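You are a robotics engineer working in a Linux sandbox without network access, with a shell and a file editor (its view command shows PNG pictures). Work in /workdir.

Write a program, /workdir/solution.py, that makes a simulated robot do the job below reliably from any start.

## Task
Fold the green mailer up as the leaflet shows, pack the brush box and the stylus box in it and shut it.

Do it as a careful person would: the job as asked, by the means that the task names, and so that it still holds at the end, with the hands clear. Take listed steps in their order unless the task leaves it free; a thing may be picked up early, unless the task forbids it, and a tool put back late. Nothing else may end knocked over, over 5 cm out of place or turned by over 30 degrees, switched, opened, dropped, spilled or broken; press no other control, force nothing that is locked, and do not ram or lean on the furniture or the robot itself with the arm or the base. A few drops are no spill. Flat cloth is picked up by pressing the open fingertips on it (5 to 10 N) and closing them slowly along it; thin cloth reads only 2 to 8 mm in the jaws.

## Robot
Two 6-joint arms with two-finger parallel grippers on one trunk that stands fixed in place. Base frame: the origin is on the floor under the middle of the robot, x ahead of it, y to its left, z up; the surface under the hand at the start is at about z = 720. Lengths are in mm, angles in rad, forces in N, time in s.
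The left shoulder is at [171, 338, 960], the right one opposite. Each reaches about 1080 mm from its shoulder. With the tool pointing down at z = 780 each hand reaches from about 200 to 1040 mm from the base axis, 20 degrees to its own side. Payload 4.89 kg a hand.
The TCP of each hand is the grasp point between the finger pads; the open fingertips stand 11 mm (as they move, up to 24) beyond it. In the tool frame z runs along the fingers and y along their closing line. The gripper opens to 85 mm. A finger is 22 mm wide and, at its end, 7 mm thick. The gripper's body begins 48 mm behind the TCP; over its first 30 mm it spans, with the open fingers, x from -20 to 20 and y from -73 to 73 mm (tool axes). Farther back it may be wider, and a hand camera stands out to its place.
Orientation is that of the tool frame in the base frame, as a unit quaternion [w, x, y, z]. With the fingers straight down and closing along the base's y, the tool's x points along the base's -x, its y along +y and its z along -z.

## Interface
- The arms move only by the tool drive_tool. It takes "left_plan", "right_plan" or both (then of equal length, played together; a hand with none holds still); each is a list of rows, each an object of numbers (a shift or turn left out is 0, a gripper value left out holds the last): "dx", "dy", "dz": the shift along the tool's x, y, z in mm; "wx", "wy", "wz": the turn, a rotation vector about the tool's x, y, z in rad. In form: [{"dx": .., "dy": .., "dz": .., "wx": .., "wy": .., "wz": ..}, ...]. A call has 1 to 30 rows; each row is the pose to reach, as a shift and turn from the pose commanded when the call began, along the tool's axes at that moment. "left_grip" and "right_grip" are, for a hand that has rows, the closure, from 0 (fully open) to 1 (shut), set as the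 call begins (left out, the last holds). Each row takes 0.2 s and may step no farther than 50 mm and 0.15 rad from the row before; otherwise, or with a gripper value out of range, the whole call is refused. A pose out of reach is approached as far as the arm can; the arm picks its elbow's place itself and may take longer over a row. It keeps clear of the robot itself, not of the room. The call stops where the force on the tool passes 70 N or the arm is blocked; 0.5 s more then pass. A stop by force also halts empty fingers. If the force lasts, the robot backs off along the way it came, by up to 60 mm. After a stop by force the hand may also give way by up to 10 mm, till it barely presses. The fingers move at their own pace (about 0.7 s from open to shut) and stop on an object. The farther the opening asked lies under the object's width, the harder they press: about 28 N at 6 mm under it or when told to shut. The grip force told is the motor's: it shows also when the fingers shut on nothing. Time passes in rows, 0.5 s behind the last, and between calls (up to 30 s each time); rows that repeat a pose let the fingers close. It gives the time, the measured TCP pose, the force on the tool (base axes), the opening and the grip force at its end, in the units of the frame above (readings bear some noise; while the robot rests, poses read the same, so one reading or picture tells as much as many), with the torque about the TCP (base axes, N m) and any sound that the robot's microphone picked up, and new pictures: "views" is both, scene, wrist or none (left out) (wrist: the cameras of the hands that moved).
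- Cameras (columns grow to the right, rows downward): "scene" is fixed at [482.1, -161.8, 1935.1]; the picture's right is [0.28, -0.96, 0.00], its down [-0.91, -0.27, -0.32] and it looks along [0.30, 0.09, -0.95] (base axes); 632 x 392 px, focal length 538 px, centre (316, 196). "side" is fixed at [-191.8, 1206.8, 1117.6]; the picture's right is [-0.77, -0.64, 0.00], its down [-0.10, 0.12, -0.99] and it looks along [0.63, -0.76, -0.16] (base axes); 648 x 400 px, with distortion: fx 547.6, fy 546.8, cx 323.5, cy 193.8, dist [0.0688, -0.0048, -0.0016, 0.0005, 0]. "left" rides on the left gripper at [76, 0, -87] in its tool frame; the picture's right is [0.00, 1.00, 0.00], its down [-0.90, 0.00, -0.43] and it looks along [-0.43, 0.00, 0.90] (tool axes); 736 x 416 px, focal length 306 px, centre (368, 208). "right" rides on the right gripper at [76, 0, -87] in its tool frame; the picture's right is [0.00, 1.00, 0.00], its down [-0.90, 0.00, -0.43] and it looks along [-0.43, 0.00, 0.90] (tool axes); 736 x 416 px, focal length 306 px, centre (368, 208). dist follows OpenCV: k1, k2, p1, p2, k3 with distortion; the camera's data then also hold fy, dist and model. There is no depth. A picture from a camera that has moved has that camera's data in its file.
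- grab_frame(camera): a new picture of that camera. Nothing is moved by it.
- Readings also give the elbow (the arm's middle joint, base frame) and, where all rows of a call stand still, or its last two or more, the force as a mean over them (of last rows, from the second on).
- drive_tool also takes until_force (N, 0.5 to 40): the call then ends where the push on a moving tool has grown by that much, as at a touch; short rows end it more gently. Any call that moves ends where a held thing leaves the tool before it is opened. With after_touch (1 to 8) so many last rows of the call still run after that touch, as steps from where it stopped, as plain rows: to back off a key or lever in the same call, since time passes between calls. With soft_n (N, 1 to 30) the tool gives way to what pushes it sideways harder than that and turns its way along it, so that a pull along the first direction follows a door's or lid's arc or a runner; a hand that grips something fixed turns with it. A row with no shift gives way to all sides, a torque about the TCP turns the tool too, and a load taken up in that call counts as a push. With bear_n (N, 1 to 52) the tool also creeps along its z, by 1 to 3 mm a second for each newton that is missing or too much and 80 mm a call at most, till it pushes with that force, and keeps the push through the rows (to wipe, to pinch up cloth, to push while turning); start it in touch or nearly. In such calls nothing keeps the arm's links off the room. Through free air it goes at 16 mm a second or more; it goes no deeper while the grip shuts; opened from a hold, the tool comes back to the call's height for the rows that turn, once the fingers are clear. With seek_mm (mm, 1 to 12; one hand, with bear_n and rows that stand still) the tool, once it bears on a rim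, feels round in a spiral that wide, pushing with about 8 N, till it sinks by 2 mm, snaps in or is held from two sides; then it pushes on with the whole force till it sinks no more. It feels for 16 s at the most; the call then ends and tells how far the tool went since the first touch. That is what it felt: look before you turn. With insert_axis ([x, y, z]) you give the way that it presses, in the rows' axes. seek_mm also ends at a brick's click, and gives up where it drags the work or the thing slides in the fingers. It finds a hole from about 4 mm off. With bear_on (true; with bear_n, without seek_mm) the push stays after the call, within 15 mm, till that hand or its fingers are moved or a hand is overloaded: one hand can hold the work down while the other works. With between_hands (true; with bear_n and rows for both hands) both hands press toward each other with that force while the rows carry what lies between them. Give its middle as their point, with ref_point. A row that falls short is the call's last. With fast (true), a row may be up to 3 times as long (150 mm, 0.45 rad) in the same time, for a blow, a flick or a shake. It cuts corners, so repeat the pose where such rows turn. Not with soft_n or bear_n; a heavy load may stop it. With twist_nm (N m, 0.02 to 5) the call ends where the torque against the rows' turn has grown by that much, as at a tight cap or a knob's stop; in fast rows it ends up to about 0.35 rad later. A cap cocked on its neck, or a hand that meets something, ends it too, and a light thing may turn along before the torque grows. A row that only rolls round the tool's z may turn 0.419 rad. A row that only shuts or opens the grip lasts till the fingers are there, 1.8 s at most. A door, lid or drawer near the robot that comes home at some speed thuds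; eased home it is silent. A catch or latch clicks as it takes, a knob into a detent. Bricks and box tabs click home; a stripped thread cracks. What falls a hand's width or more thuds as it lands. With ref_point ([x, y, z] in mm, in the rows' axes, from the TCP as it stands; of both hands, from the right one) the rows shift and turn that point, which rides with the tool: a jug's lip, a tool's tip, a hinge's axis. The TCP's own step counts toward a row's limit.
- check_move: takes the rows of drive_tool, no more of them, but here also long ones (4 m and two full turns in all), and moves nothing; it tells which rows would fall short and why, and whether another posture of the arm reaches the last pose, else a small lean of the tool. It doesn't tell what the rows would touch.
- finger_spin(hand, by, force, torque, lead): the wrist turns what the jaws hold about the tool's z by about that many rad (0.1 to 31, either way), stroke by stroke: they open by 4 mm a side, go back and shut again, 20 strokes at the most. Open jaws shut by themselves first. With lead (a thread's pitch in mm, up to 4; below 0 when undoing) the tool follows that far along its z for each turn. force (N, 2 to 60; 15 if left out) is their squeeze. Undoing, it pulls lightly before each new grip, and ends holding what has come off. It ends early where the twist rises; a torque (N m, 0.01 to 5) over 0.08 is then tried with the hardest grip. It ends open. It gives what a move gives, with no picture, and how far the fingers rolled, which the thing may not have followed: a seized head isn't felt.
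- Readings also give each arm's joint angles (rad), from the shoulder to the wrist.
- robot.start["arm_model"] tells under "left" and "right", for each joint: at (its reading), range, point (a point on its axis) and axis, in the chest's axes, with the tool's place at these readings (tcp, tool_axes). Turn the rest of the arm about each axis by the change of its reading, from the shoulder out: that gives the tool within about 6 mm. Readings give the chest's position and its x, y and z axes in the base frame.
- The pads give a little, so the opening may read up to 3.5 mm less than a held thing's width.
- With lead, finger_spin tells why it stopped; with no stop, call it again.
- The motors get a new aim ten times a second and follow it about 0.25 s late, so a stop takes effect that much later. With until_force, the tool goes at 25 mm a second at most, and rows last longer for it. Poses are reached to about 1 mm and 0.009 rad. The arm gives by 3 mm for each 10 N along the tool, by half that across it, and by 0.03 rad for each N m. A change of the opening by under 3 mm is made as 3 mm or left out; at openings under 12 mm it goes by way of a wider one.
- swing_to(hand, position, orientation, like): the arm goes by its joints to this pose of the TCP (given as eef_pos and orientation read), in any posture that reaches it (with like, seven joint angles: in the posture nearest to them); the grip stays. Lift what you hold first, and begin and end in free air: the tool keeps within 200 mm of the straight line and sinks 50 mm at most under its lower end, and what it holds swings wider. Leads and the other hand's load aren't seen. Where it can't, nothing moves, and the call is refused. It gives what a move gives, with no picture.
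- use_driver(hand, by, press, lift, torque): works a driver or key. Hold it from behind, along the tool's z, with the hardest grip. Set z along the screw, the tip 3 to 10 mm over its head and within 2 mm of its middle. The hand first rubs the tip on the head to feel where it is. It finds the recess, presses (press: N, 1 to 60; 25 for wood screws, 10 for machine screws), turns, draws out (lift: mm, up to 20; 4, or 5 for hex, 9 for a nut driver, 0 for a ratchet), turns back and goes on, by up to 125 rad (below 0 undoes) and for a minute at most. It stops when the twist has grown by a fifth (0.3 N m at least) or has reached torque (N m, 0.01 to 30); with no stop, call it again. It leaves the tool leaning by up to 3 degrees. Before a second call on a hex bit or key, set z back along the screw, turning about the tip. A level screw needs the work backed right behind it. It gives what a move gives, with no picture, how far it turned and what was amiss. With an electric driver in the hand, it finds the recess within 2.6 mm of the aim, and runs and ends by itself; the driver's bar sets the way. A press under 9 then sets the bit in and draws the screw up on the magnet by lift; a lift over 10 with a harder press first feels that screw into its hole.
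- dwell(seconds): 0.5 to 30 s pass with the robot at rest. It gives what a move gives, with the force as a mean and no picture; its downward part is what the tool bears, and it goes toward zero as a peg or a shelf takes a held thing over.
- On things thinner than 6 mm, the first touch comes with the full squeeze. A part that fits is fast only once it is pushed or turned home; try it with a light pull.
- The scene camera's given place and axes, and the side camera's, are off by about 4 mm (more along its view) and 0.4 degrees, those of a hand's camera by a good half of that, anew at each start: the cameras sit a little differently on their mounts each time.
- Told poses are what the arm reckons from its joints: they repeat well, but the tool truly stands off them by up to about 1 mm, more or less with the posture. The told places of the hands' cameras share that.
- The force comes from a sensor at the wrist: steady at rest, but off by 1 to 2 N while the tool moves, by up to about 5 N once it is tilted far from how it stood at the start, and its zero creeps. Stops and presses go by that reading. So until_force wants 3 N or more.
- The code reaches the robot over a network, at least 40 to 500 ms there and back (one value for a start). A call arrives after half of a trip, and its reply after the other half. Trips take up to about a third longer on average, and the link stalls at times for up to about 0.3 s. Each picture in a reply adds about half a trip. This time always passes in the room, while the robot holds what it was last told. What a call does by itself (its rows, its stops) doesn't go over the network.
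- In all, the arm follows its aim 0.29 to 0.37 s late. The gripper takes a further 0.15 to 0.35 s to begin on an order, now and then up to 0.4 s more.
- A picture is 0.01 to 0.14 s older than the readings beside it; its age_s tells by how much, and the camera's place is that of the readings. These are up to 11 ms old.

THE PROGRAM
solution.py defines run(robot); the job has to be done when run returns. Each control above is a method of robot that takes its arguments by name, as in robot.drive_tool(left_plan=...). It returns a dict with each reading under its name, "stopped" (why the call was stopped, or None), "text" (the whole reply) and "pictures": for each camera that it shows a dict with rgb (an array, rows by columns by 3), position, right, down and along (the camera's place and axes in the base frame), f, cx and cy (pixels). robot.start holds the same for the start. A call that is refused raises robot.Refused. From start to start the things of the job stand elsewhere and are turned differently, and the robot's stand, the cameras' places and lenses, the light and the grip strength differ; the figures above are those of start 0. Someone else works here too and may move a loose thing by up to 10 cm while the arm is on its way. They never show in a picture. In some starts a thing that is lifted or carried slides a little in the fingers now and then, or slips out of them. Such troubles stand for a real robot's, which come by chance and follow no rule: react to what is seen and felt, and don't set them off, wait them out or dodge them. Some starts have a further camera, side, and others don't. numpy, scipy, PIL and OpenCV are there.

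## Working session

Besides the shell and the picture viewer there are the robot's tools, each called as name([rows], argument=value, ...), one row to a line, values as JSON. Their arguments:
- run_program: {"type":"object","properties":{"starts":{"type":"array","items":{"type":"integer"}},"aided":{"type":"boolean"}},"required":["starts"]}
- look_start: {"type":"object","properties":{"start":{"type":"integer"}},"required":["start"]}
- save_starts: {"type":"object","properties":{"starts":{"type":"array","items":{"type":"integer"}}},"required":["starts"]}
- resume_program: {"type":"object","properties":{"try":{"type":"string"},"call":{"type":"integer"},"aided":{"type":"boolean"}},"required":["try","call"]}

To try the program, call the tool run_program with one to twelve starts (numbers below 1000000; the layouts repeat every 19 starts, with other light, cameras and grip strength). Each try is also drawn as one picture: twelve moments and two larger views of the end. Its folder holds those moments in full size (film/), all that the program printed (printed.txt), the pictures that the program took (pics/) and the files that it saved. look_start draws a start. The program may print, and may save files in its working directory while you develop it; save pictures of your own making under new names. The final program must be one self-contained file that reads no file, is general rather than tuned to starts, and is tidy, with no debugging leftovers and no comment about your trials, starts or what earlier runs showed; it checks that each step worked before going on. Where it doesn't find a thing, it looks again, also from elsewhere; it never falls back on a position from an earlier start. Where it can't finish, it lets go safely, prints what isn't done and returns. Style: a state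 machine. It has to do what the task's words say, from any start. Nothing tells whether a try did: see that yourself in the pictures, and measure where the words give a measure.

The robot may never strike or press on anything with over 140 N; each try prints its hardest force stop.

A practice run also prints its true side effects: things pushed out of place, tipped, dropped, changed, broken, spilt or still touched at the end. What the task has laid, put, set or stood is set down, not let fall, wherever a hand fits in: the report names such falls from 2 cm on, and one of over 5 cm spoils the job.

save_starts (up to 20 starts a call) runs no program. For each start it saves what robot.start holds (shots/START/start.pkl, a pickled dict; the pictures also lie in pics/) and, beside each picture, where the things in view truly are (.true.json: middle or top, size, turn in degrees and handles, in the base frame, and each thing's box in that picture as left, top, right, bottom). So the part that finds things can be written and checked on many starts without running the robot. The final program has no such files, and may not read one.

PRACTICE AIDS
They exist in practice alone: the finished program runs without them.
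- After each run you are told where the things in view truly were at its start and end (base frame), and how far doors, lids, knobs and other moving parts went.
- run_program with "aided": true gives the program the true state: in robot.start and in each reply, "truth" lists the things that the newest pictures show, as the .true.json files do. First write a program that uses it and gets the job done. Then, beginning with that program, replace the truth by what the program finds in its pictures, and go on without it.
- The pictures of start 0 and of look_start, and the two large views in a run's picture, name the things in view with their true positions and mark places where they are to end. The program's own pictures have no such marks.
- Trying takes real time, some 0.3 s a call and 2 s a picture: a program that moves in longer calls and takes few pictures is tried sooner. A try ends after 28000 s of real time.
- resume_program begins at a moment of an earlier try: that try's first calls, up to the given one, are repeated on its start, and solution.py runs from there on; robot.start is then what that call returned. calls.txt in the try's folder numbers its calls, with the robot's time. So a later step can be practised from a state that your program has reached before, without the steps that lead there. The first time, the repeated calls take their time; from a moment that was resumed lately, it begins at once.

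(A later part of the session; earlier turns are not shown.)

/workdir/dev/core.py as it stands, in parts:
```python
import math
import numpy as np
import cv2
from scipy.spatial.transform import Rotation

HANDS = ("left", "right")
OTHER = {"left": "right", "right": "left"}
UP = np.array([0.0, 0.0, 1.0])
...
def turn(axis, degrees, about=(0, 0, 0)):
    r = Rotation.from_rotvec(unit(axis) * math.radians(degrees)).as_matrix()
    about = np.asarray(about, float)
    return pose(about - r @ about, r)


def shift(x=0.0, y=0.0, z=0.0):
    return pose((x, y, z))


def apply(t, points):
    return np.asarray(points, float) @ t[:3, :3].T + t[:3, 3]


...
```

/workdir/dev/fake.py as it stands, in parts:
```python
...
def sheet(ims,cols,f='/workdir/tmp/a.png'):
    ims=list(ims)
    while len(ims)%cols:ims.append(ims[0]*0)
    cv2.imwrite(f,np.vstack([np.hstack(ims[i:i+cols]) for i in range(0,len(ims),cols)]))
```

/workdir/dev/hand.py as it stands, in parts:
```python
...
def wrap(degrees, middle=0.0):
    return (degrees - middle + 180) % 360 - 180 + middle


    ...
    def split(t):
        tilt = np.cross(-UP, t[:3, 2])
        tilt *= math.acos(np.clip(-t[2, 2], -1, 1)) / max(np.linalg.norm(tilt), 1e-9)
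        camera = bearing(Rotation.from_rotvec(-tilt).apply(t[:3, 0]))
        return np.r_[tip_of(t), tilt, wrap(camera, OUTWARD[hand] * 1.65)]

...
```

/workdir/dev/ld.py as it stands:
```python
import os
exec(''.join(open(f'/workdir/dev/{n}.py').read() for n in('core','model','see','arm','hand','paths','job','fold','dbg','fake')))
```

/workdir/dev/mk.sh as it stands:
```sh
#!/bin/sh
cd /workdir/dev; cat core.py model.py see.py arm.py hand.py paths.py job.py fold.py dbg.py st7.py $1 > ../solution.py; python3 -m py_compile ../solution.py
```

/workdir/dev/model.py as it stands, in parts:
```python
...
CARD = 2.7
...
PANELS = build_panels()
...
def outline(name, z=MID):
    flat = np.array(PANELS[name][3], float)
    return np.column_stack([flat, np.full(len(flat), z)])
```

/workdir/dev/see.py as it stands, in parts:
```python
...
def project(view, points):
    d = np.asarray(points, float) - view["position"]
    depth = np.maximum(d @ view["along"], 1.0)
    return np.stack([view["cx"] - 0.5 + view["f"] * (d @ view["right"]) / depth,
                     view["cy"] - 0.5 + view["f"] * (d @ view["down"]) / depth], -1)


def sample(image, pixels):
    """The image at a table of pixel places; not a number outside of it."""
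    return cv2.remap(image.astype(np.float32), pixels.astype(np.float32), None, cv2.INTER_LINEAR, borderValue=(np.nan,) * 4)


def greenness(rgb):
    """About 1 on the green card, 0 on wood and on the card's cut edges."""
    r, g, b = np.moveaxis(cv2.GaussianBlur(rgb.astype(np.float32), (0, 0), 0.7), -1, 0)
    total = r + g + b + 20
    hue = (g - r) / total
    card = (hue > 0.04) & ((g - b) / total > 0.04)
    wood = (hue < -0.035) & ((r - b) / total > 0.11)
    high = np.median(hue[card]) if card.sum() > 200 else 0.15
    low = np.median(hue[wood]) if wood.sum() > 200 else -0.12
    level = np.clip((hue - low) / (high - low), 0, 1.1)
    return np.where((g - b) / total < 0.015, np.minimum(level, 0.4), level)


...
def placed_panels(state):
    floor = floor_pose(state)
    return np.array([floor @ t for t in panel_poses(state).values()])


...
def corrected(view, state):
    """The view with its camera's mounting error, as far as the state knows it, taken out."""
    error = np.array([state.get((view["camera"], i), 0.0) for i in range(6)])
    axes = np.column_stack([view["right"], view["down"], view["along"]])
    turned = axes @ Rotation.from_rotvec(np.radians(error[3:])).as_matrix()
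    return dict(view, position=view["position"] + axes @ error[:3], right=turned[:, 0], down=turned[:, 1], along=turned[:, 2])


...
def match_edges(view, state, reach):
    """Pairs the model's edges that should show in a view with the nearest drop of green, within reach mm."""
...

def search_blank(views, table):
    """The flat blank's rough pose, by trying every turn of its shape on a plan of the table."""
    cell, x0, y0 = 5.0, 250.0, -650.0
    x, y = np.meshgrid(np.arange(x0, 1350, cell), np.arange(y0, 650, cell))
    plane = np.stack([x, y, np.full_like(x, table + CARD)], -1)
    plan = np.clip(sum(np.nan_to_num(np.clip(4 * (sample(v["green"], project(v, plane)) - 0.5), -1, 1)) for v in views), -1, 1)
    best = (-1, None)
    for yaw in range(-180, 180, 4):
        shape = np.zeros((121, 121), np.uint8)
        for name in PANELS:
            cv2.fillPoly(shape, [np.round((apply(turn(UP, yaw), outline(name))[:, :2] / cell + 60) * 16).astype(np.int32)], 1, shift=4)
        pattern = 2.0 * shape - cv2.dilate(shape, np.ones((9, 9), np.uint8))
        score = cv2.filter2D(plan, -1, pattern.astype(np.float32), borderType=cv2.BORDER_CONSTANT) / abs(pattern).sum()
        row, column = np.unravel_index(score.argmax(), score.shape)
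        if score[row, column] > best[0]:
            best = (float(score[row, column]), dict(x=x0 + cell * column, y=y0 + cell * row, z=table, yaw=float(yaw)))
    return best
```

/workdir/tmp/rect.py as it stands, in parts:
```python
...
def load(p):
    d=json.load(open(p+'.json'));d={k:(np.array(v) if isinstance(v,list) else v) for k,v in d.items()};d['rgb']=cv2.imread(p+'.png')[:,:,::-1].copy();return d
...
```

View /workdir/runs/009_start3/film.png

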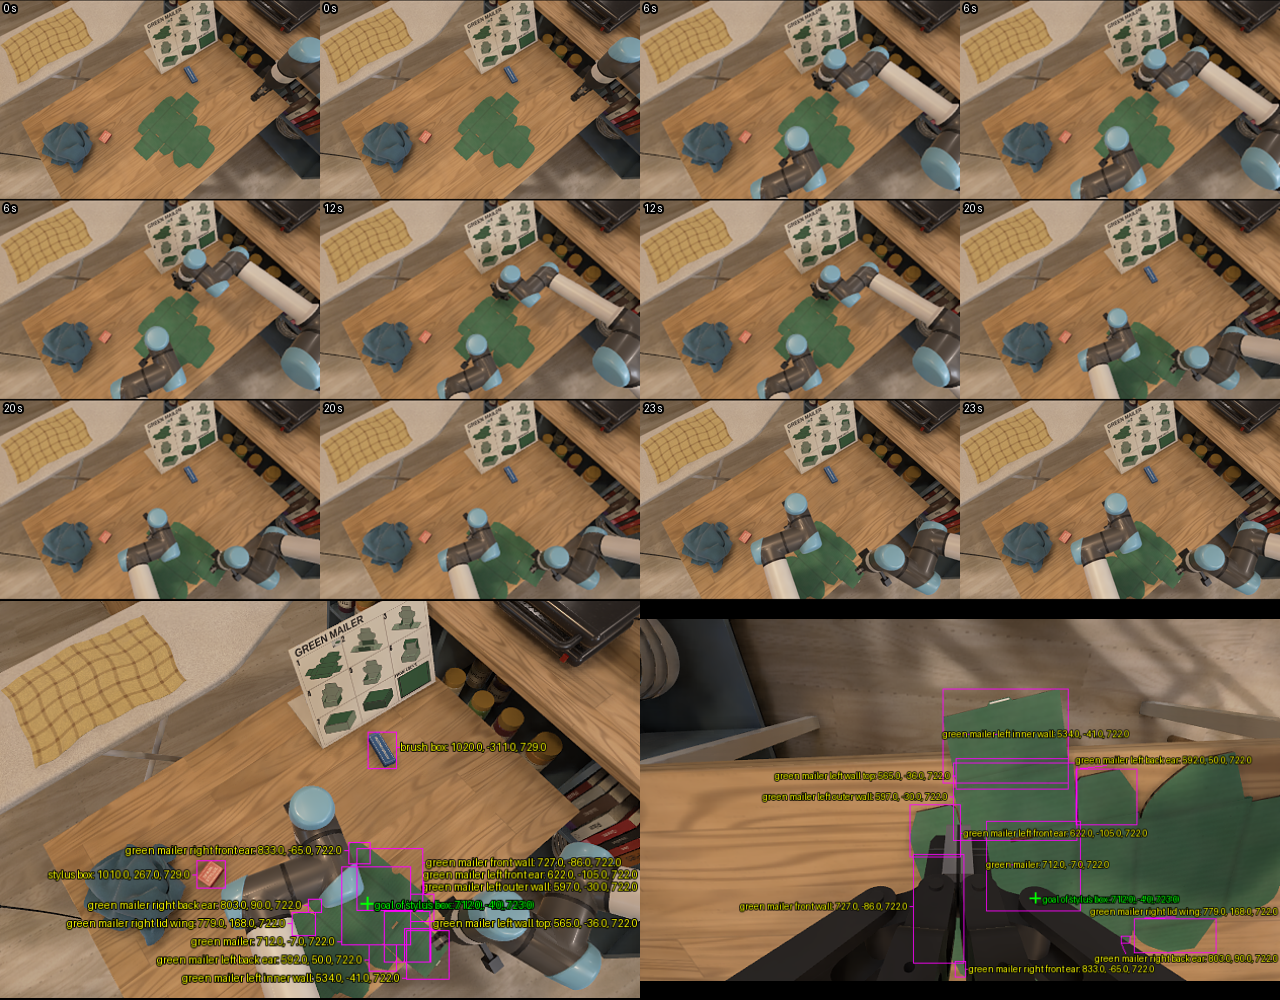

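```bash
cd /workdir; ls runs/*/look_*.pkl | wc -l; cat > tmp/pk.py <<'E'
exec(open('/workdir/dev/ld.py').read())
import glob
for f in sorted(glob.glob('/workdir/runs/*/look_*.pkl')):
    v,b,st=pickle.load(open(f,'rb'))
    print(f[14:17],f[-8:-4],''.join(x['camera'][0] for x in v),' '.join(f"{''.join(w[0] for w in k.split()) if ' ' in k else k}={x:.0f}" for k,x in st.items() if abs(x)>3 and k not in('x','y','yaw')))
E
python3 tmp/pk.py
```

```text
58
015 0053 lr 
015 0092 lr lid=84
015 0118 lr lid=84
015 0152 l back=6 lid=89 lw=-18 rw=-18
015 0173 l back=6 lid=89 rw=-18
015 0175 r back=6 lid=89 lw=-18 rw=-18
015 0207 r back=6 lid=89 lw=-18 rw=-18
015 0231 r back=6 lid=89 lw=-18 rw=-18
015 0235 l back=6 lid=89 lw=-18 rw=-18
015 0266 l back=6 lid=89 rw=-18
015 0290 l back=6 lid=89 rw=-18
018 0053 lr 
018 0106 lr lid=14
018 0152 lr lid=14
018 0184 lr back=85 lid=13 lbe=-5 rbe=-5
019 0053 lr 
019 0124 lr lid=13
019 0180 lr lid=13
019 0211 lr back=86 lid=13 lbe=-6 rbe=-6
021 0180 lr lid=13
021 0211 lr back=86 lid=13 lbe=-6 rbe=-6
021 0246 r back=82 lid=13 rbe=-3
021 0269 r back=82 lid=13 rbe=-3
021 0274 l back=82 lid=13 lbe=-6 rbe=-3
023 0180 lr front=89 lid=13 lfe=-20 rfe=-20
023 0211 lr front=89 back=84 lid=13 rfe=-20
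023 0246 r front=90 back=74 lid=13 lfe=-20 rfe=-20 rbe=89
023 0269 r front=90 back=74 lid=13 lfe=-20 rfe=91 rbe=89
023 0274 l front=89 lid=13 lfe=-20 rfe=91 rbe=89
024 0318 l front=90 back=84 lid=12 lfe=-20 rfe=91 rbe=89
024 0343 l front=90 back=74 lid=12 lfe=-20 lbe=95 rfe=91 rbe=89
024 0367 l front=90 back=74 lid=12 lfe=93 lbe=95 rfe=91 rbe=89
024 0406 l front=90 back=74 lid=12 lfe=93 lbe=93 lo=29 rfe=91 rbe=89
024 0432 l front=89 back=79 lid=11 lfe=93 li=38 rfe=91 rbe=89 ro=4
025 0394 l front=90 back=74 lid=12 lfe=93 lbe=95 lo=43 rfe=91 rbe=89
025 0433 l front=90 back=77 lid=12 lfe=90 lbe=87 li=69 rfe=91 rbe=89
027 0409 l front=90 back=85 lid=12 lfe=93 lbe=95 lo=43 rfe=91 rbe=89
027 0449 l front=90 back=84 lid=12 lfe=90 lo=90 lt=79 li=100 rfe=91 rbe=89
028 0453 r front=90 lid=12 lfe=89 lbe=90 lo=90 lt=80 li=100 rfe=91 rbe=89
028 0486 r front=90 back=84 lid=12 lbe=90 lo=90 lt=80 li=99 rfe=91 rbe=89
028 0524 r front=90 back=83 lid=12 lbe=90 lo=90 lt=80 li=99 rfe=90 rbe=88
028 0529 l front=90 lid=12 lbe=90 lo=90 lt=80 li=99 rfe=90 rbe=88
029 0488 r front=90 back=84 lid=12 lfe=90 lbe=90 lo=90 lt=80 li=99 rfe=91 rbe=89 ro=41
029 0528 r front=90 back=85 lid=12 lfe=90 lbe=90 lo=90 lt=80 li=99 rfe=90 rt=78 ri=101
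029 0532 l lid=12 lbe=90 lo=90 lt=80 li=99 rfe=90 ro=90 rt=78 ri=101
030 0543 l lid=12 lfe=89 lo=90 lt=93 li=86 rfe=90 ro=90 rt=78 ri=101
030 0555 r lid=12 lfe=89 lo=90 lt=93 li=86 rfe=89 ro=90 rt=89 ri=90
030 0577 lr lid=22 lbe=90 lo=90 lt=93 lw=52 rfe=89 rbe=89 ro=90 rt=89 ri=90 rw=52
031 0588 lr front=90 lid=40 lbe=89 lo=90 lt=93 li=86 lw=87 ro=90 rt=89 ri=90 rw=87
032 0613 l front=90 back=91 lid=44 lo=90 lt=93 li=86 lw=88 rfe=89 ro=90 rt=89 ri=90 rw=88
032 0628 l front=90 back=91 lid=60 lt=93 li=86 lw=88 rfe=89 ro=90 rt=89 ri=90 rw=88
032 0644 lr front=90 back=91 lid=68 lo=90 lt=93 lw=88 rfe=89 ro=90 rt=89 ri=90 rw=88
033 0621 l front=90 back=90 lid=53 tuck=21 lo=90 lt=93 li=86 lw=88 ro=90 rt=90 ri=90 rw=88
033 0633 l front=90 back=91 lid=60 tuck=24 lo=90 lt=93 li=86 lw=88 ro=90 rt=90 ri=90 rw=88
033 0649 lr front=90 back=91 lid=62 tuck=24 lo=90 lt=93 lw=88 ro=90 rt=90 ri=90 rw=88
034 0621 r front=90 back=91 lid=36 tuck=66 lo=90 lt=93 lw=86 ro=90 rt=89 ri=90 rw=86
034 0633 r front=90 back=91 lid=62 tuck=106 lo=90 lt=93 lw=88 ro=90 rt=89 ri=90 rw=88
034 0651 lr front=89 back=91 lid=92 tuck=88 lo=90 lt=93 li=86 lw=89 ro=90 rt=89 ri=90 rw=89
```

```bash
cd /workdir; cat > tmp/pk.py <<'E'
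exec(open('/workdir/dev/ld.py').read())
import glob
ims=[]
for r,t in (('018','0106'),('023','0180'),('024','0343'),('025','0394'),('025','0433'),('029','0528')):
    v,b,st=pickle.load(open(glob.glob(f'/workdir/runs/{r}_*/look_{t}.pkl')[0],'rb'))
    for x in v:
        im=cv2.rotate(x['rgb'][...,::-1],cv2.ROTATE_180)[100:,150:590].copy();cv2.putText(im,r+' '+t+x['camera'],(3,14),0,.5,(0,255,255));ims.append(im)
sheet(ims,3)
E
python3 tmp/pk.py
```

```text
(no output)
```

View /workdir/tmp/a.png

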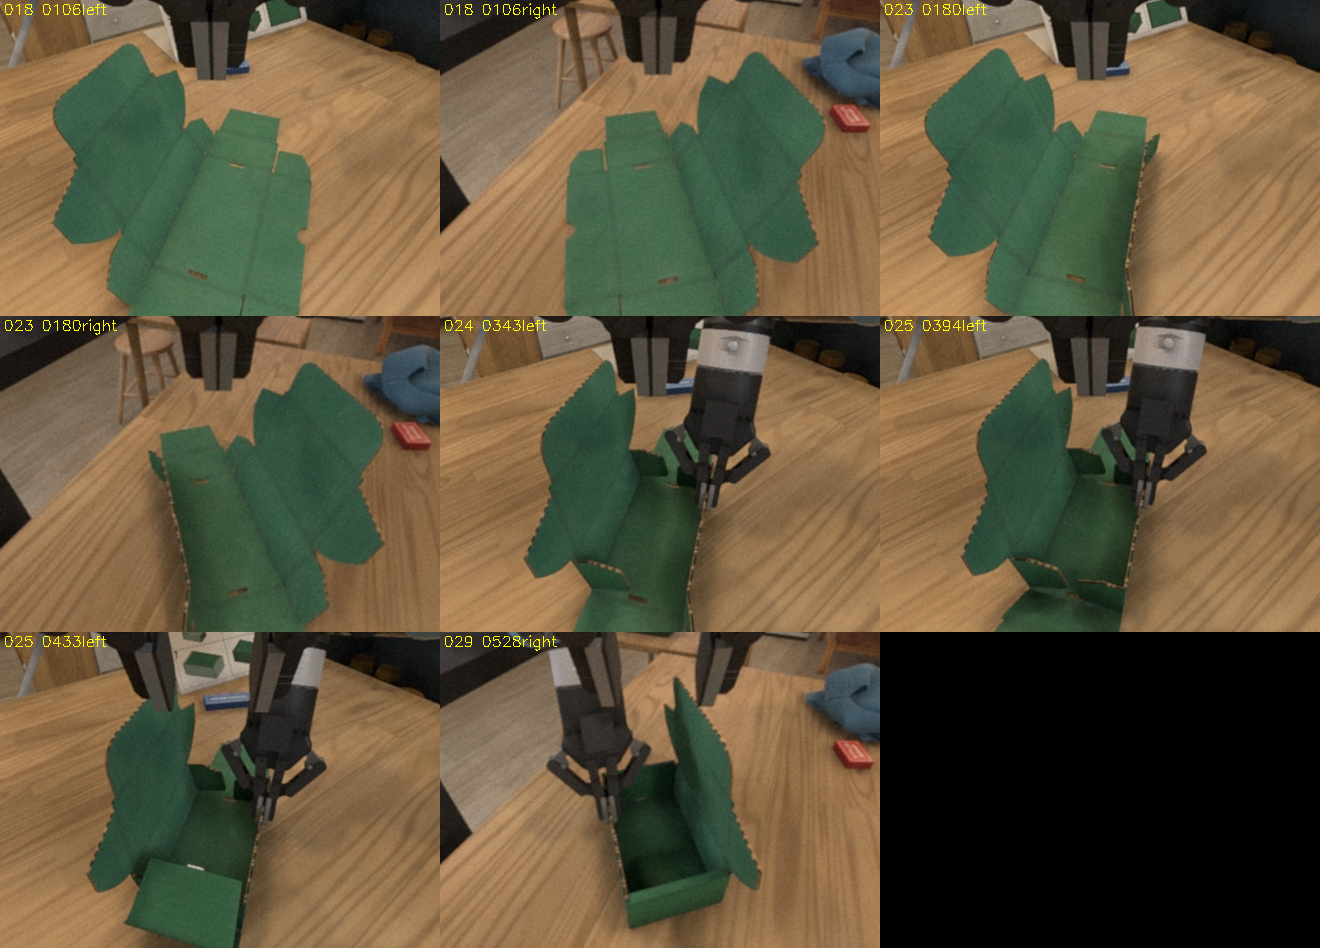

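```bash
cd /workdir/dev; python3 - <<'E'
p=open('see.py').read()
a=p.index('def search_blank')
p=p[:a]+'''def likeness(views, state):
    """How well a state explains the views: the green within its silhouette, and the edges found where it has them."""
    panels, total = placed_panels(state), 0.0
    for view in views:
        seen, mask = corrected(view, state), np.zeros(view["green"].shape, np.uint8)
        for t, name in zip(panels, PANELS):
            cv2.fillPoly(mask, [np.clip(project(seen, apply(t, outline(name))) * 8, -1e5, 1e5).astype(np.int32)], 1, shift=3)
        scale = view["f"] / np.linalg.norm(panels[0][:3, 3] - view["position"])
        total += view["evidence"][mask > 0].sum() / scale ** 2 / 100
        if view["camera"] in HANDS and (pairs := match_edges(view, state, 3)):
            total += 1.5 * len(pairs["chosen"]) - 0.6 * len(pairs["expected"])
    return total


def scan(views, state, ranges):
    """The state with the likeliest angle, out of its whole range, for each of these panels."""
    for names in list(ranges) * min(len(ranges), 2):
        low, high = ranges[names]
        trials = [state] + [{**state, **dict.fromkeys(names.split("+"), float(a))} for a in np.arange(low, high + 1, 5)]
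        state = max(trials, key=lambda trial: likeness(views, trial))
    return state


def search_mailer(views, state, yaws):
    """The mailer's rough pose and how well it fits, by trying turns of its silhouette on a plan of the table."""
    cell, x0, y0 = 5.0, 250.0, -650.0
    x, y = np.meshgrid(np.arange(x0, 1350, cell), np.arange(y0, 650, cell))
    plane = np.stack([x, y, np.full_like(x, state["z"] + CARD)], -1)
    plans = [np.nan_to_num(sample(v["evidence"], project(corrected(v, state), plane))) for v in views]
    best = (-1.0, state)
    for yaw in yaws:
        panels, score, area = placed_panels(dict(state, yaw=yaw)), 0.0, 0.0
        for view, plan in zip(views, plans):
            eye, shape = view["position"], np.zeros((141, 141), np.uint8)
            for t, name in zip(panels, PANELS):
                rays = apply(t, outline(name)) - eye
                shadow = eye + rays * (state["z"] + CARD - eye[2]) / np.minimum(rays[:, 2:], -30)
                cv2.fillPoly(shape, [np.round(((shadow[:, :2] - (state["x"], state["y"])) / cell + 70) * 16).astype(np.int32)], 1, shift=4)
            pattern = (2.0 * shape - cv2.dilate(shape, np.ones((9, 9), np.uint8))).astype(np.float32)
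            score = score + cv2.filter2D(plan, -1, pattern, borderType=cv2.BORDER_CONSTANT)
            area = max(area, abs(pattern).sum())
        row, column = np.unravel_index(score.argmax(), score.shape)
        if score[row, column] / area > best[0]:
            best = (float(score[row, column] / area), dict(state, x=x0 + cell * column, y=y0 + cell * row, yaw=float(yaw)))
    return best


def item_mask(rgb, colour):
    r, g, b = np.moveaxis(cv2.GaussianBlur(rgb.astype(np.float32), (0, 0), 0.7), -1, 0)
    total = r + g + b + 20
    if colour == "blue":
        return ((b - r) / total > 0.03) & ((b - g) / total > 0.025)
    return ((r - 2 * g + b) / total > 0.085) & ((r - g) / total > 0.14)


def item_outline(view, size, place, base):
    corners = np.array([(x, y, z) for x in (-0.5, 0.5) for y in (-0.5, 0.5) for z in (0, 1)]) * size
    return cv2.convexHull(project(view, apply(shift(*place[:2], base) @ turn(UP, place[2]), corners)).astype(np.float32))


def find_item(view, item, base):
    """Where a small box of that colour and size lies flat at that height, as x, y and turn; None if none shows."""
    mask = (item_mask(view["rgb"], item.colour) & ~view["hidden"]).astype(np.uint8)
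    blind = cv2.dilate(np.pad(view["hidden"][2:-2, 2:-2], 2, constant_values=True).astype(np.uint8), np.ones((5, 5), np.uint8)) > 0
    mask = cv2.morphologyEx(mask, cv2.MORPH_CLOSE, np.ones((5, 5), np.uint8))
    best = (0.78, None)
    for contour in cv2.findContours(mask, cv2.RETR_EXTERNAL, cv2.CHAIN_APPROX_NONE)[0]:
        pixels = contour[:, 0].astype(float)
        rays = view["along"] + ((pixels + 0.5 - (view["cx"], view["cy"])) / view["f"]) @ (view["right"], view["down"])
        if len(pixels) < 25 or rays[:, 2].max() > -0.25:
            continue
        plan = (view["position"] + rays * (base + 0.7 * item.size[2] - view["position"][2]) / rays[:, 2:])[:, :2]
        middle, (a, b), angle = cv2.minAreaRect(plan.astype(np.float32))
        rim = pixels[~blind[contour[:, 0, 1], contour[:, 0, 0]]]
        if not (0.5 < a * b / (item.size[0] * item.size[1]) < 2.2 and on_table(middle) and len(rim) > 0.6 * len(pixels)):
            continue
        rim = rim[::1 + len(rim) // 60]

        def misses(place):
            shape = item_outline(view, item.size, place, base)
            return [cv2.pointPolygonTest(shape, tuple(p), True) - 0.5 for p in rim]
        blob = cv2.convexHull(contour).astype(np.float32)
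        for start in (angle, angle + 90):
            place = least_squares(misses, (*middle, start + 360), loss="soft_l1", diff_step=3e-4, max_nfev=25).x
            shape = item_outline(view, item.size, place, base)
            shared = cv2.intersectConvexConvex(shape, blob)[0]
            match = shared / (cv2.contourArea(shape) + cv2.contourArea(blob) - shared) + 1.5 / math.sqrt(cv2.contourArea(shape))
            if match > best[0]:
                best = (match, place)
    return best


def on_table(place):
    return 400 < place[0] < 1200 and abs(place[1]) < 580
'''
p=p.replace('''def greenness(rgb):
    """About 1 on the green card, 0 on wood and on the card's cut edges."""''','''def greenness(rgb):
    """Two maps: about 1 on the green card and 0 on wood and cut edges; 1 on the card, -1 on wood and 0 on other things."""''')
p=p.replace('''    return np.where((g - b) / total < 0.015, np.minimum(level, 0.4), level)''','''    level = np.where((g - b) / total < 0.015, np.minimum(level, 0.4), level)
    return level, (level > 0.6).astype(np.float32) - (wood & (level < 0.4))''')
open('see.py','w').write(p)
p=open('core.py').read()
p=p.replace('import math\nimport numpy as np\nimport cv2\nfrom scipy.spatial.transform import Rotation','import math\nfrom collections import Counter, namedtuple\n\nimport cv2\nimport numpy as np\nfrom scipy.optimize import least_squares\nfrom scipy.spatial.transform import Rotation')
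open('core.py','w').write(p)
p=open('model.py').read()
p+='''

Item = namedtuple("Item", "name colour size across hand")
BRUSH = Item("brush box", "blue", (105.0, 36.0, 18.0), 1, "right")
STYLUS = Item("stylus box", "red", (55.0, 42.0, 18.0), 0, "left")
'''
open('model.py','w').write(p)
E
cat > ../tmp/t10.py <<'E'
exec(open('/workdir/dev/ld.py').read())
import json,glob,time
def mk(p,c):
    g,e=greenness(p['rgb']);return dict(p,camera=c,green=g,evidence=e,hidden=np.zeros(g.shape,bool))
for s in range(19):
    S=pickle.load(open(f'/workdir/shots/{s}/start.pkl','rb'));T=json.load(open(glob.glob(f'/workdir/shots/{s}/pics/*scene.true.json')[0]))
    if isinstance(T,dict):T=T.get('things',T)
    T={x['name']:x for x in T};V=[mk(S['pictures'][c],c) for c in('scene','left','right')]
    t=time.time();sc,b=search_mailer(V[:1],dict(x=780,y=0,z=720),range(-180,180,4));m=T['green mailer']
    o=f"{s} M {sc:.2f} {b['x']-m['centre'][0]:.0f} {b['y']-m['centre'][1]:.0f} {wrap(b['yaw']-m['yaw']):.0f} {time.time()-t:.1f}s"
    for it in(BRUSH,STYLUS):
        for v in V:
            sc,p=find_item(v,it,720);m=T[it.name]
            if p is not None:o+=f" | {it.name[0]}{v['camera'][0]} {sc:.2f} {p[0]-m['centre'][0]:.0f} {p[1]-m['centre'][1]:.0f} {wrap(2*(p[2]-m['yaw']))/2:.0f}"
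    print(o)
E
python3 ../tmp/t10.py
```

```text
0 M 0.91 -6 1 -1 0.3s | bs 0.84 -3 0 -2 | br 0.88 1 -2 -1 | ss 0.97 -3 3 3 | sl 0.90 11 -3 5
1 M 0.89 -3 0 0 0.3s | bs 0.82 -5 0 0 | ss 1.01 -3 -1 -1
2 M 0.93 5 -2 1 0.2s | bs 0.91 6 -8 -0 | bl 0.88 4 3 -2 | br 0.91 -2 -1 1 | ss 1.00 6 -1 1 | sl 1.02 -0 0 1
3 M 0.93 -2 -2 0 0.2s | bs 0.85 3 -3 -1 | br 0.93 4 -2 1 | ss 1.02 -0 1 1 | sl 1.01 -3 2 2
4 M 0.89 -6 11 -2 0.2s | bs 0.82 -4 9 -2 | br 0.94 -2 -1 1 | ss 1.02 -4 9 1 | sl 1.00 -2 -2 1
5 M 0.91 11 8 1 0.2s | bs 0.90 13 5 -2 | bl 0.83 -6 3 8 | br 0.90 1 -5 -2 | ss 1.02 13 7 1 | sl 0.89 -3 -1 -4 | sr 1.00 1 -5 -1
6 M 0.92 -2 -1 -2 0.2s | bs 0.92 -1 -1 -0 | br 0.86 -0 -3 -1 | ss 1.03 1 -0 -0 | sl 1.02 4 0 1 | sr 0.99 -2 -4 -3
7 M 0.91 -1 -3 1 0.2s | bs 0.90 -1 -5 1 | bl 0.87 -3 3 3 | ss 1.02 -1 -7 -0 | sl 1.01 -1 2 -0
8 M 0.91 -4 -2 1 0.2s | bs 0.88 -5 -1 0 | br 0.91 3 -3 -1 | ss 1.00 -7 -1 1 | sl 1.01 -0 -3 1
9 M 0.90 2 1 2 0.2s | bs 0.94 0 4 -1 | br 0.90 3 3 -0 | ss 1.02 1 4 -0 | sl 1.00 0 -1 -0
10 M 0.90 -1 -1 -2 0.2s | bs 0.89 -1 4 1 | br 0.90 0 -1 1 | ss 1.00 -0 2 3 | sl 0.93 4 -3 5
11 M 0.93 9 -3 -1 0.2s | bs 0.88 9 -5 -0 | br 0.94 -0 1 -0 | ss 1.00 10 -2 1 | sl 1.02 3 -1 -0
12 M 0.90 -8 6 1 0.2s | bs 0.86 -13 5 0 | br 0.89 3 4 1 | ss 1.02 -8 5 0 | sl 1.01 1 -1 0
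13 M 0.89 -6 3 2 0.2s | bs 0.88 -6 4 -1 | br 0.91 3 -4 0 | ss 1.02 -9 -0 1 | sr 1.02 4 -3 1
14 M 0.93 -4 0 0 0.2s | bs 0.91 -4 -3 0 | bl 0.84 -3 3 5 | ss 1.01 -1 -0 -1 | sl 0.83 -1 -1 3
15 M 0.90 5 -8 -1 0.2s | bs 0.90 -1 -5 0 | bl 0.88 -4 7 2 | br 0.88 -2 2 -1 | ss 1.02 1 -10 -0 | sl 1.00 -1 5 -0 | sr 1.00 -3 -4 1
16 M 0.91 -7 7 1 0.2s | bs 0.92 -8 9 -1 | ss 1.01 -6 6 1 | sl 1.01 2 1 -1
17 M 0.76 -1 -2 1 0.2s | bs 0.91 -1 -1 0 | br 0.90 -2 3 1 | ss 1.03 -4 -1 0 | sl 1.02 1 -3 0 | sr 1.01 -0 2 -1
18 M 0.92 -5 2 1 0.3s | bs 0.97 -3 4 -0 | br 0.94 3 -4 0 | ss 1.02 -5 3 2
```

```bash
cd /workdir/dev; python3 - <<'E'
p=open('see.py').read()
p=p.replace('''        return ((b - r) / total > 0.03) & ((b - g) / total > 0.025)
''','''        core = ((b - r) / total > 0.03) & ((b - g) / total > 0.025)
        return (cv2.dilate(core.astype(np.uint8), np.ones((3, 3), np.uint8)) > 0) & ((b - r) / total > -0.1) & ((b - g) / total > -0.03)
''').replace('best = (0.78, None)','best = (0.75, None)')
open('see.py','w').write(p)
E
python3 ../tmp/t10.py | cut -d'|' -f2-3 | head -8
cat > ../tmp/t11.py <<'E'
exec(open('/workdir/dev/ld.py').read())
import glob,time
RNG={'back':(0,110),'front':(0,110),'lid':(-40,95),'tuck':(0,120),'ear':(-25,120),'outer':(0,95),'inner':(0,100),'wing':(-20,95)}
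E={}
for f in sorted(glob.glob('/workdir/runs/*/look_*.pkl'))[11::2]:
    V,b,st=pickle.load(open(f,'rb'));b.update(st);o=f[14:17]+' '+f[-8:-4]+''.join(x['camera'][0] for x in V);t=time.time()
    for v in V:
        g,e=greenness(v['rgb']);v['evidence']=np.where(v['hidden'],0,e)
    for n in PANELS:
        k=n.split()[-1]
        if k not in RNG or n not in st or (n.split()[0] in HANDS and n.split()[0] not in [v['camera'] for v in V]):continue
        r=scan(V,dict(b,**{n:RNG[k][0]}),{n:RNG[k]})[n]
        E.setdefault(k,[]).append(abs(r-st[n]))
        if abs(r-st[n])>7:o+=f" {n}:{st[n]:.0f}->{r:.0f}"
    print(o,'%.1fs'%(time.time()-t))
print({k:(len(e),int((np.array(e)>7).sum())) for k,e in E.items()})
E
python3 ../tmp/t11.py
```

```text
 bs 0.99 -4 0 -1 | br 0.99 0 -2 -0 
 bs 0.99 -6 -1 -0 | ss 1.01 -3 -1 -1
 bs 1.02 6 -8 0 | bl 0.98 4 3 -0 
 bs 1.02 2 -3 0 | br 1.02 4 -2 -1 
 bs 1.00 -5 10 -0 | br 1.01 -3 -1 0 
 bs 1.01 13 5 -0 | bl 0.93 -4 2 2 
 bs 1.02 -1 -1 -0 | br 0.98 -0 -3 0 
 bs 1.02 -0 -6 1 | bl 0.98 -3 2 0 
018 0053lr 2.2s
018 0152lr left front ear:0->10 right front ear:0->10 2.2s
019 0053lr 2.1s
019 0180lr left front ear:0->10 right front ear:0->10 2.2s
021 0180lr right front ear:0->10 2.2s
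021 0246r lid:13->85 right back ear:-3->5 right inner:0->25 0.8s
021 0274l left back ear:-6->-25 0.7s
023 0211lr front:89->80 2.4s
023 0269r 0.7s
024 0318l front:90->110 left front ear:-20->10 left outer:0->20 0.6s
024 0367l left outer:0->10 0.7s
024 0432l tuck:-0->20 left front ear:93->5 left inner:38->75 left wing:1->-20 0.8s
025 0433l front:90->100 left front ear:90->5 left back ear:87->50 left inner:69->100 0.7s
027 0449l front:90->110 left inner:100->0 0.6s
028 0486r front:90->110 0.8s
028 0529l front:90->110 left inner:99->0 0.7s
029 0528r front:90->110 right inner:101->0 0.5s
030 0543l left inner:86->95 0.6s
030 0577lr tuck:0->10 left wing:52->60 right front ear:89->-15 right back ear:89->105 right inner:90->5 right wing:52->60 1.9s
032 0613l left inner:86->0 0.7s
032 0644lr right inner:90->0 2.1s
033 0633l front:90->110 left inner:86->95 0.7s
034 0621r front:90->110 right inner:90->0 0.7s
034 0651lr front:89->110 left inner:86->95 left wing:89->75 right inner:90->0 right wing:89->75 1.9s
{'front': (19, 10), 'back': (18, 0), 'ear': (44, 13), 'outer': (29, 2), 'inner': (19, 14), 'lid': (22, 1), 'tuck': (17, 2), 'wing': (22, 5)}
```

```bash
cd /workdir/dev; mkdir -p old; cp *.py old/; python3 - <<'E'
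import pickle,numpy as np
S=pickle.load(open('/workdir/shots/7/start.pkl','rb'));np.set_printoptions(precision=2,suppress=True)
m=S['arm_model']['right'];print(np.array(m['point'])+S['chest position']);print(np.array(m['axis']));print(np.array(m['range']).T,m['at'],np.array(m['tcp'])+S['chest position'])
for s in range(19):
    S=pickle.load(open(f'/workdir/shots/{s}/start.pkl','rb'));print(s,np.round(S['left_eef_pos']),np.round(S['right_eef_pos']),np.round(S['chest position']),np.round(S['left_orientation'],1),np.round(S['left_joint angles'],1)[-1],np.round(S['right_joint angles'],1)[-1],list(S['pictures'])[3:])
E
cat old/e3.py
```

```text
[[  59.9 -420.2  960.1]
 [  65.9 -282.3  960.1]
 [  65.9 -282.3  960.1]
 [ 174.7 -418.2 1369.3]
 [ 538.3 -433.8 1223.5]
 [ 543.7 -307.  1223.5]
 [ 643.5 -311.4 1123.3]]
[[ 0.    0.    1.  ]
 [ 0.04  1.    0.  ]
 [ 0.    0.    0.  ]
 [ 0.04  1.    0.  ]
 [-0.04 -1.    0.  ]
 [-1.    0.04  0.  ]
 [-0.   -0.   -1.  ]]
[[-2.97 -1.66  0.    0.03 -1.15 -2.97 -3.05]
 [ 2.97  1.95  0.    2.86  4.76  2.97  3.05]] [-0.04311, 0.27314, 0.0, 1.67901, 1.95058, 1.57237, -0.04224] [ 643.3 -311.6  981.3]
0 [ 384.  632. 1048.] [ 598. -285. 1010.] [  0.   0. 960.] [0. 0. 1. 0.] -0.9 0.0 ['side']
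1 [ 379.  644. 1021.] [ 412. -582. 1148.] [ -0.   0. 960.] [0. 0. 1. 0.] -1.0 -0.8 ['side']
2 [ 556.   74. 1062.] [ 610. -439.  980.] [  0.   0. 960.] [-0.  0.  1. -0.] 0.4 -0.3 ['side']
3 [ 590.  282. 1009.] [ 689. -345. 1025.] [  0.  -0. 960.] [0. 0. 1. 0.] 0.0 -0.1 ['side']
4 [605. 248. 995.] [ 689. -328.  966.] [  0.   0. 960.] [ 0.  0.  1. -0.] 0.1 -0.1 ['side']
5 [ 518.  215. 1058.] [ 558. -275. 1060.] [ -0.   0. 960.] [0. 0. 1. 0.] 0.2 0.0 ['side']
6 [ 612.  342. 1015.] [ 576. -251. 1046.] [  0.  -0. 960.] [0. 0. 1. 0.] -0.1 0.1 ['side']
7 [ 636.  310. 1052.] [ 643. -312.  981.] [ -0.  -0. 960.] [0. 0. 1. 0.] -0.0 -0.0 ['side']
8 [671. 290. 982.] [ 638. -362.  959.] [ -0.   0. 960.] [0. 0. 1. 0.] -0.0 -0.1 ['side']
9 [651. 155. 956.] [ 572. -404.  998.] [  0.   0. 960.] [0. 0. 1. 0.] 0.2 -0.2 ['side']
10 [ 552.  265. 1023.] [ 527. -191. 1036.] [ -0.  -0. 960.] [0. 0. 1. 0.] 0.0 0.2 ['side']
11 [ 609.  264. 1012.] [ 657. -257.  991.] [  0.  -0. 960.] [0. 0. 1. 0.] 0.0 0.0 ['side']
12 [ 647.  280. 1043.] [ 374. -629. 1038.] [ -0.  -0. 960.] [0. 0. 1. 0.] 0.0 -0.9 ['side']
13 [570. 316. 963.] [ 568. -253. 1054.] [ -0.  -0. 960.] [0. 0. 1. 0.] -0.1 0.1 ['side']
14 [ 580.  248. 1046.] [ 396. -606. 1025.] [ -0.   0. 960.] [-0.  0.  1.  0.] 0.1 -0.9 ['side']
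15 [ 664.  298. 1046.] [ 642. -319. 1060.] [ -0.   0. 960.] [ 0.  0.  1. -0.] -0.0 -0.1 ['side']
16 [716. 308. 994.] [ 399. -612.  964.] [ -0.  -0. 960.] [0. 0. 1. 0.] -0.0 -0.9 ['side']
17 [ 667.  313. 1043.] [ 604. -190. 1004.] [  0.  -0. 960.] [0. 0. 1. 0.] -0.0 0.2 ['side']
18 [544. 638. 960.] [ 637. -468. 1044.] [  0.  -0. 960.] [0. 0. 1. 0.] -0.7 -0.3 ['side']
def run(robot):
    g = Job(robot, robot.start["arm_model"])
    v = g.views("scene")
    _, g.box = search_blank(v, TABLE)
    g.fit_blank(v)
    while not g.shift_blank(): pass
    g.calibrate()
    print(g.level)
```

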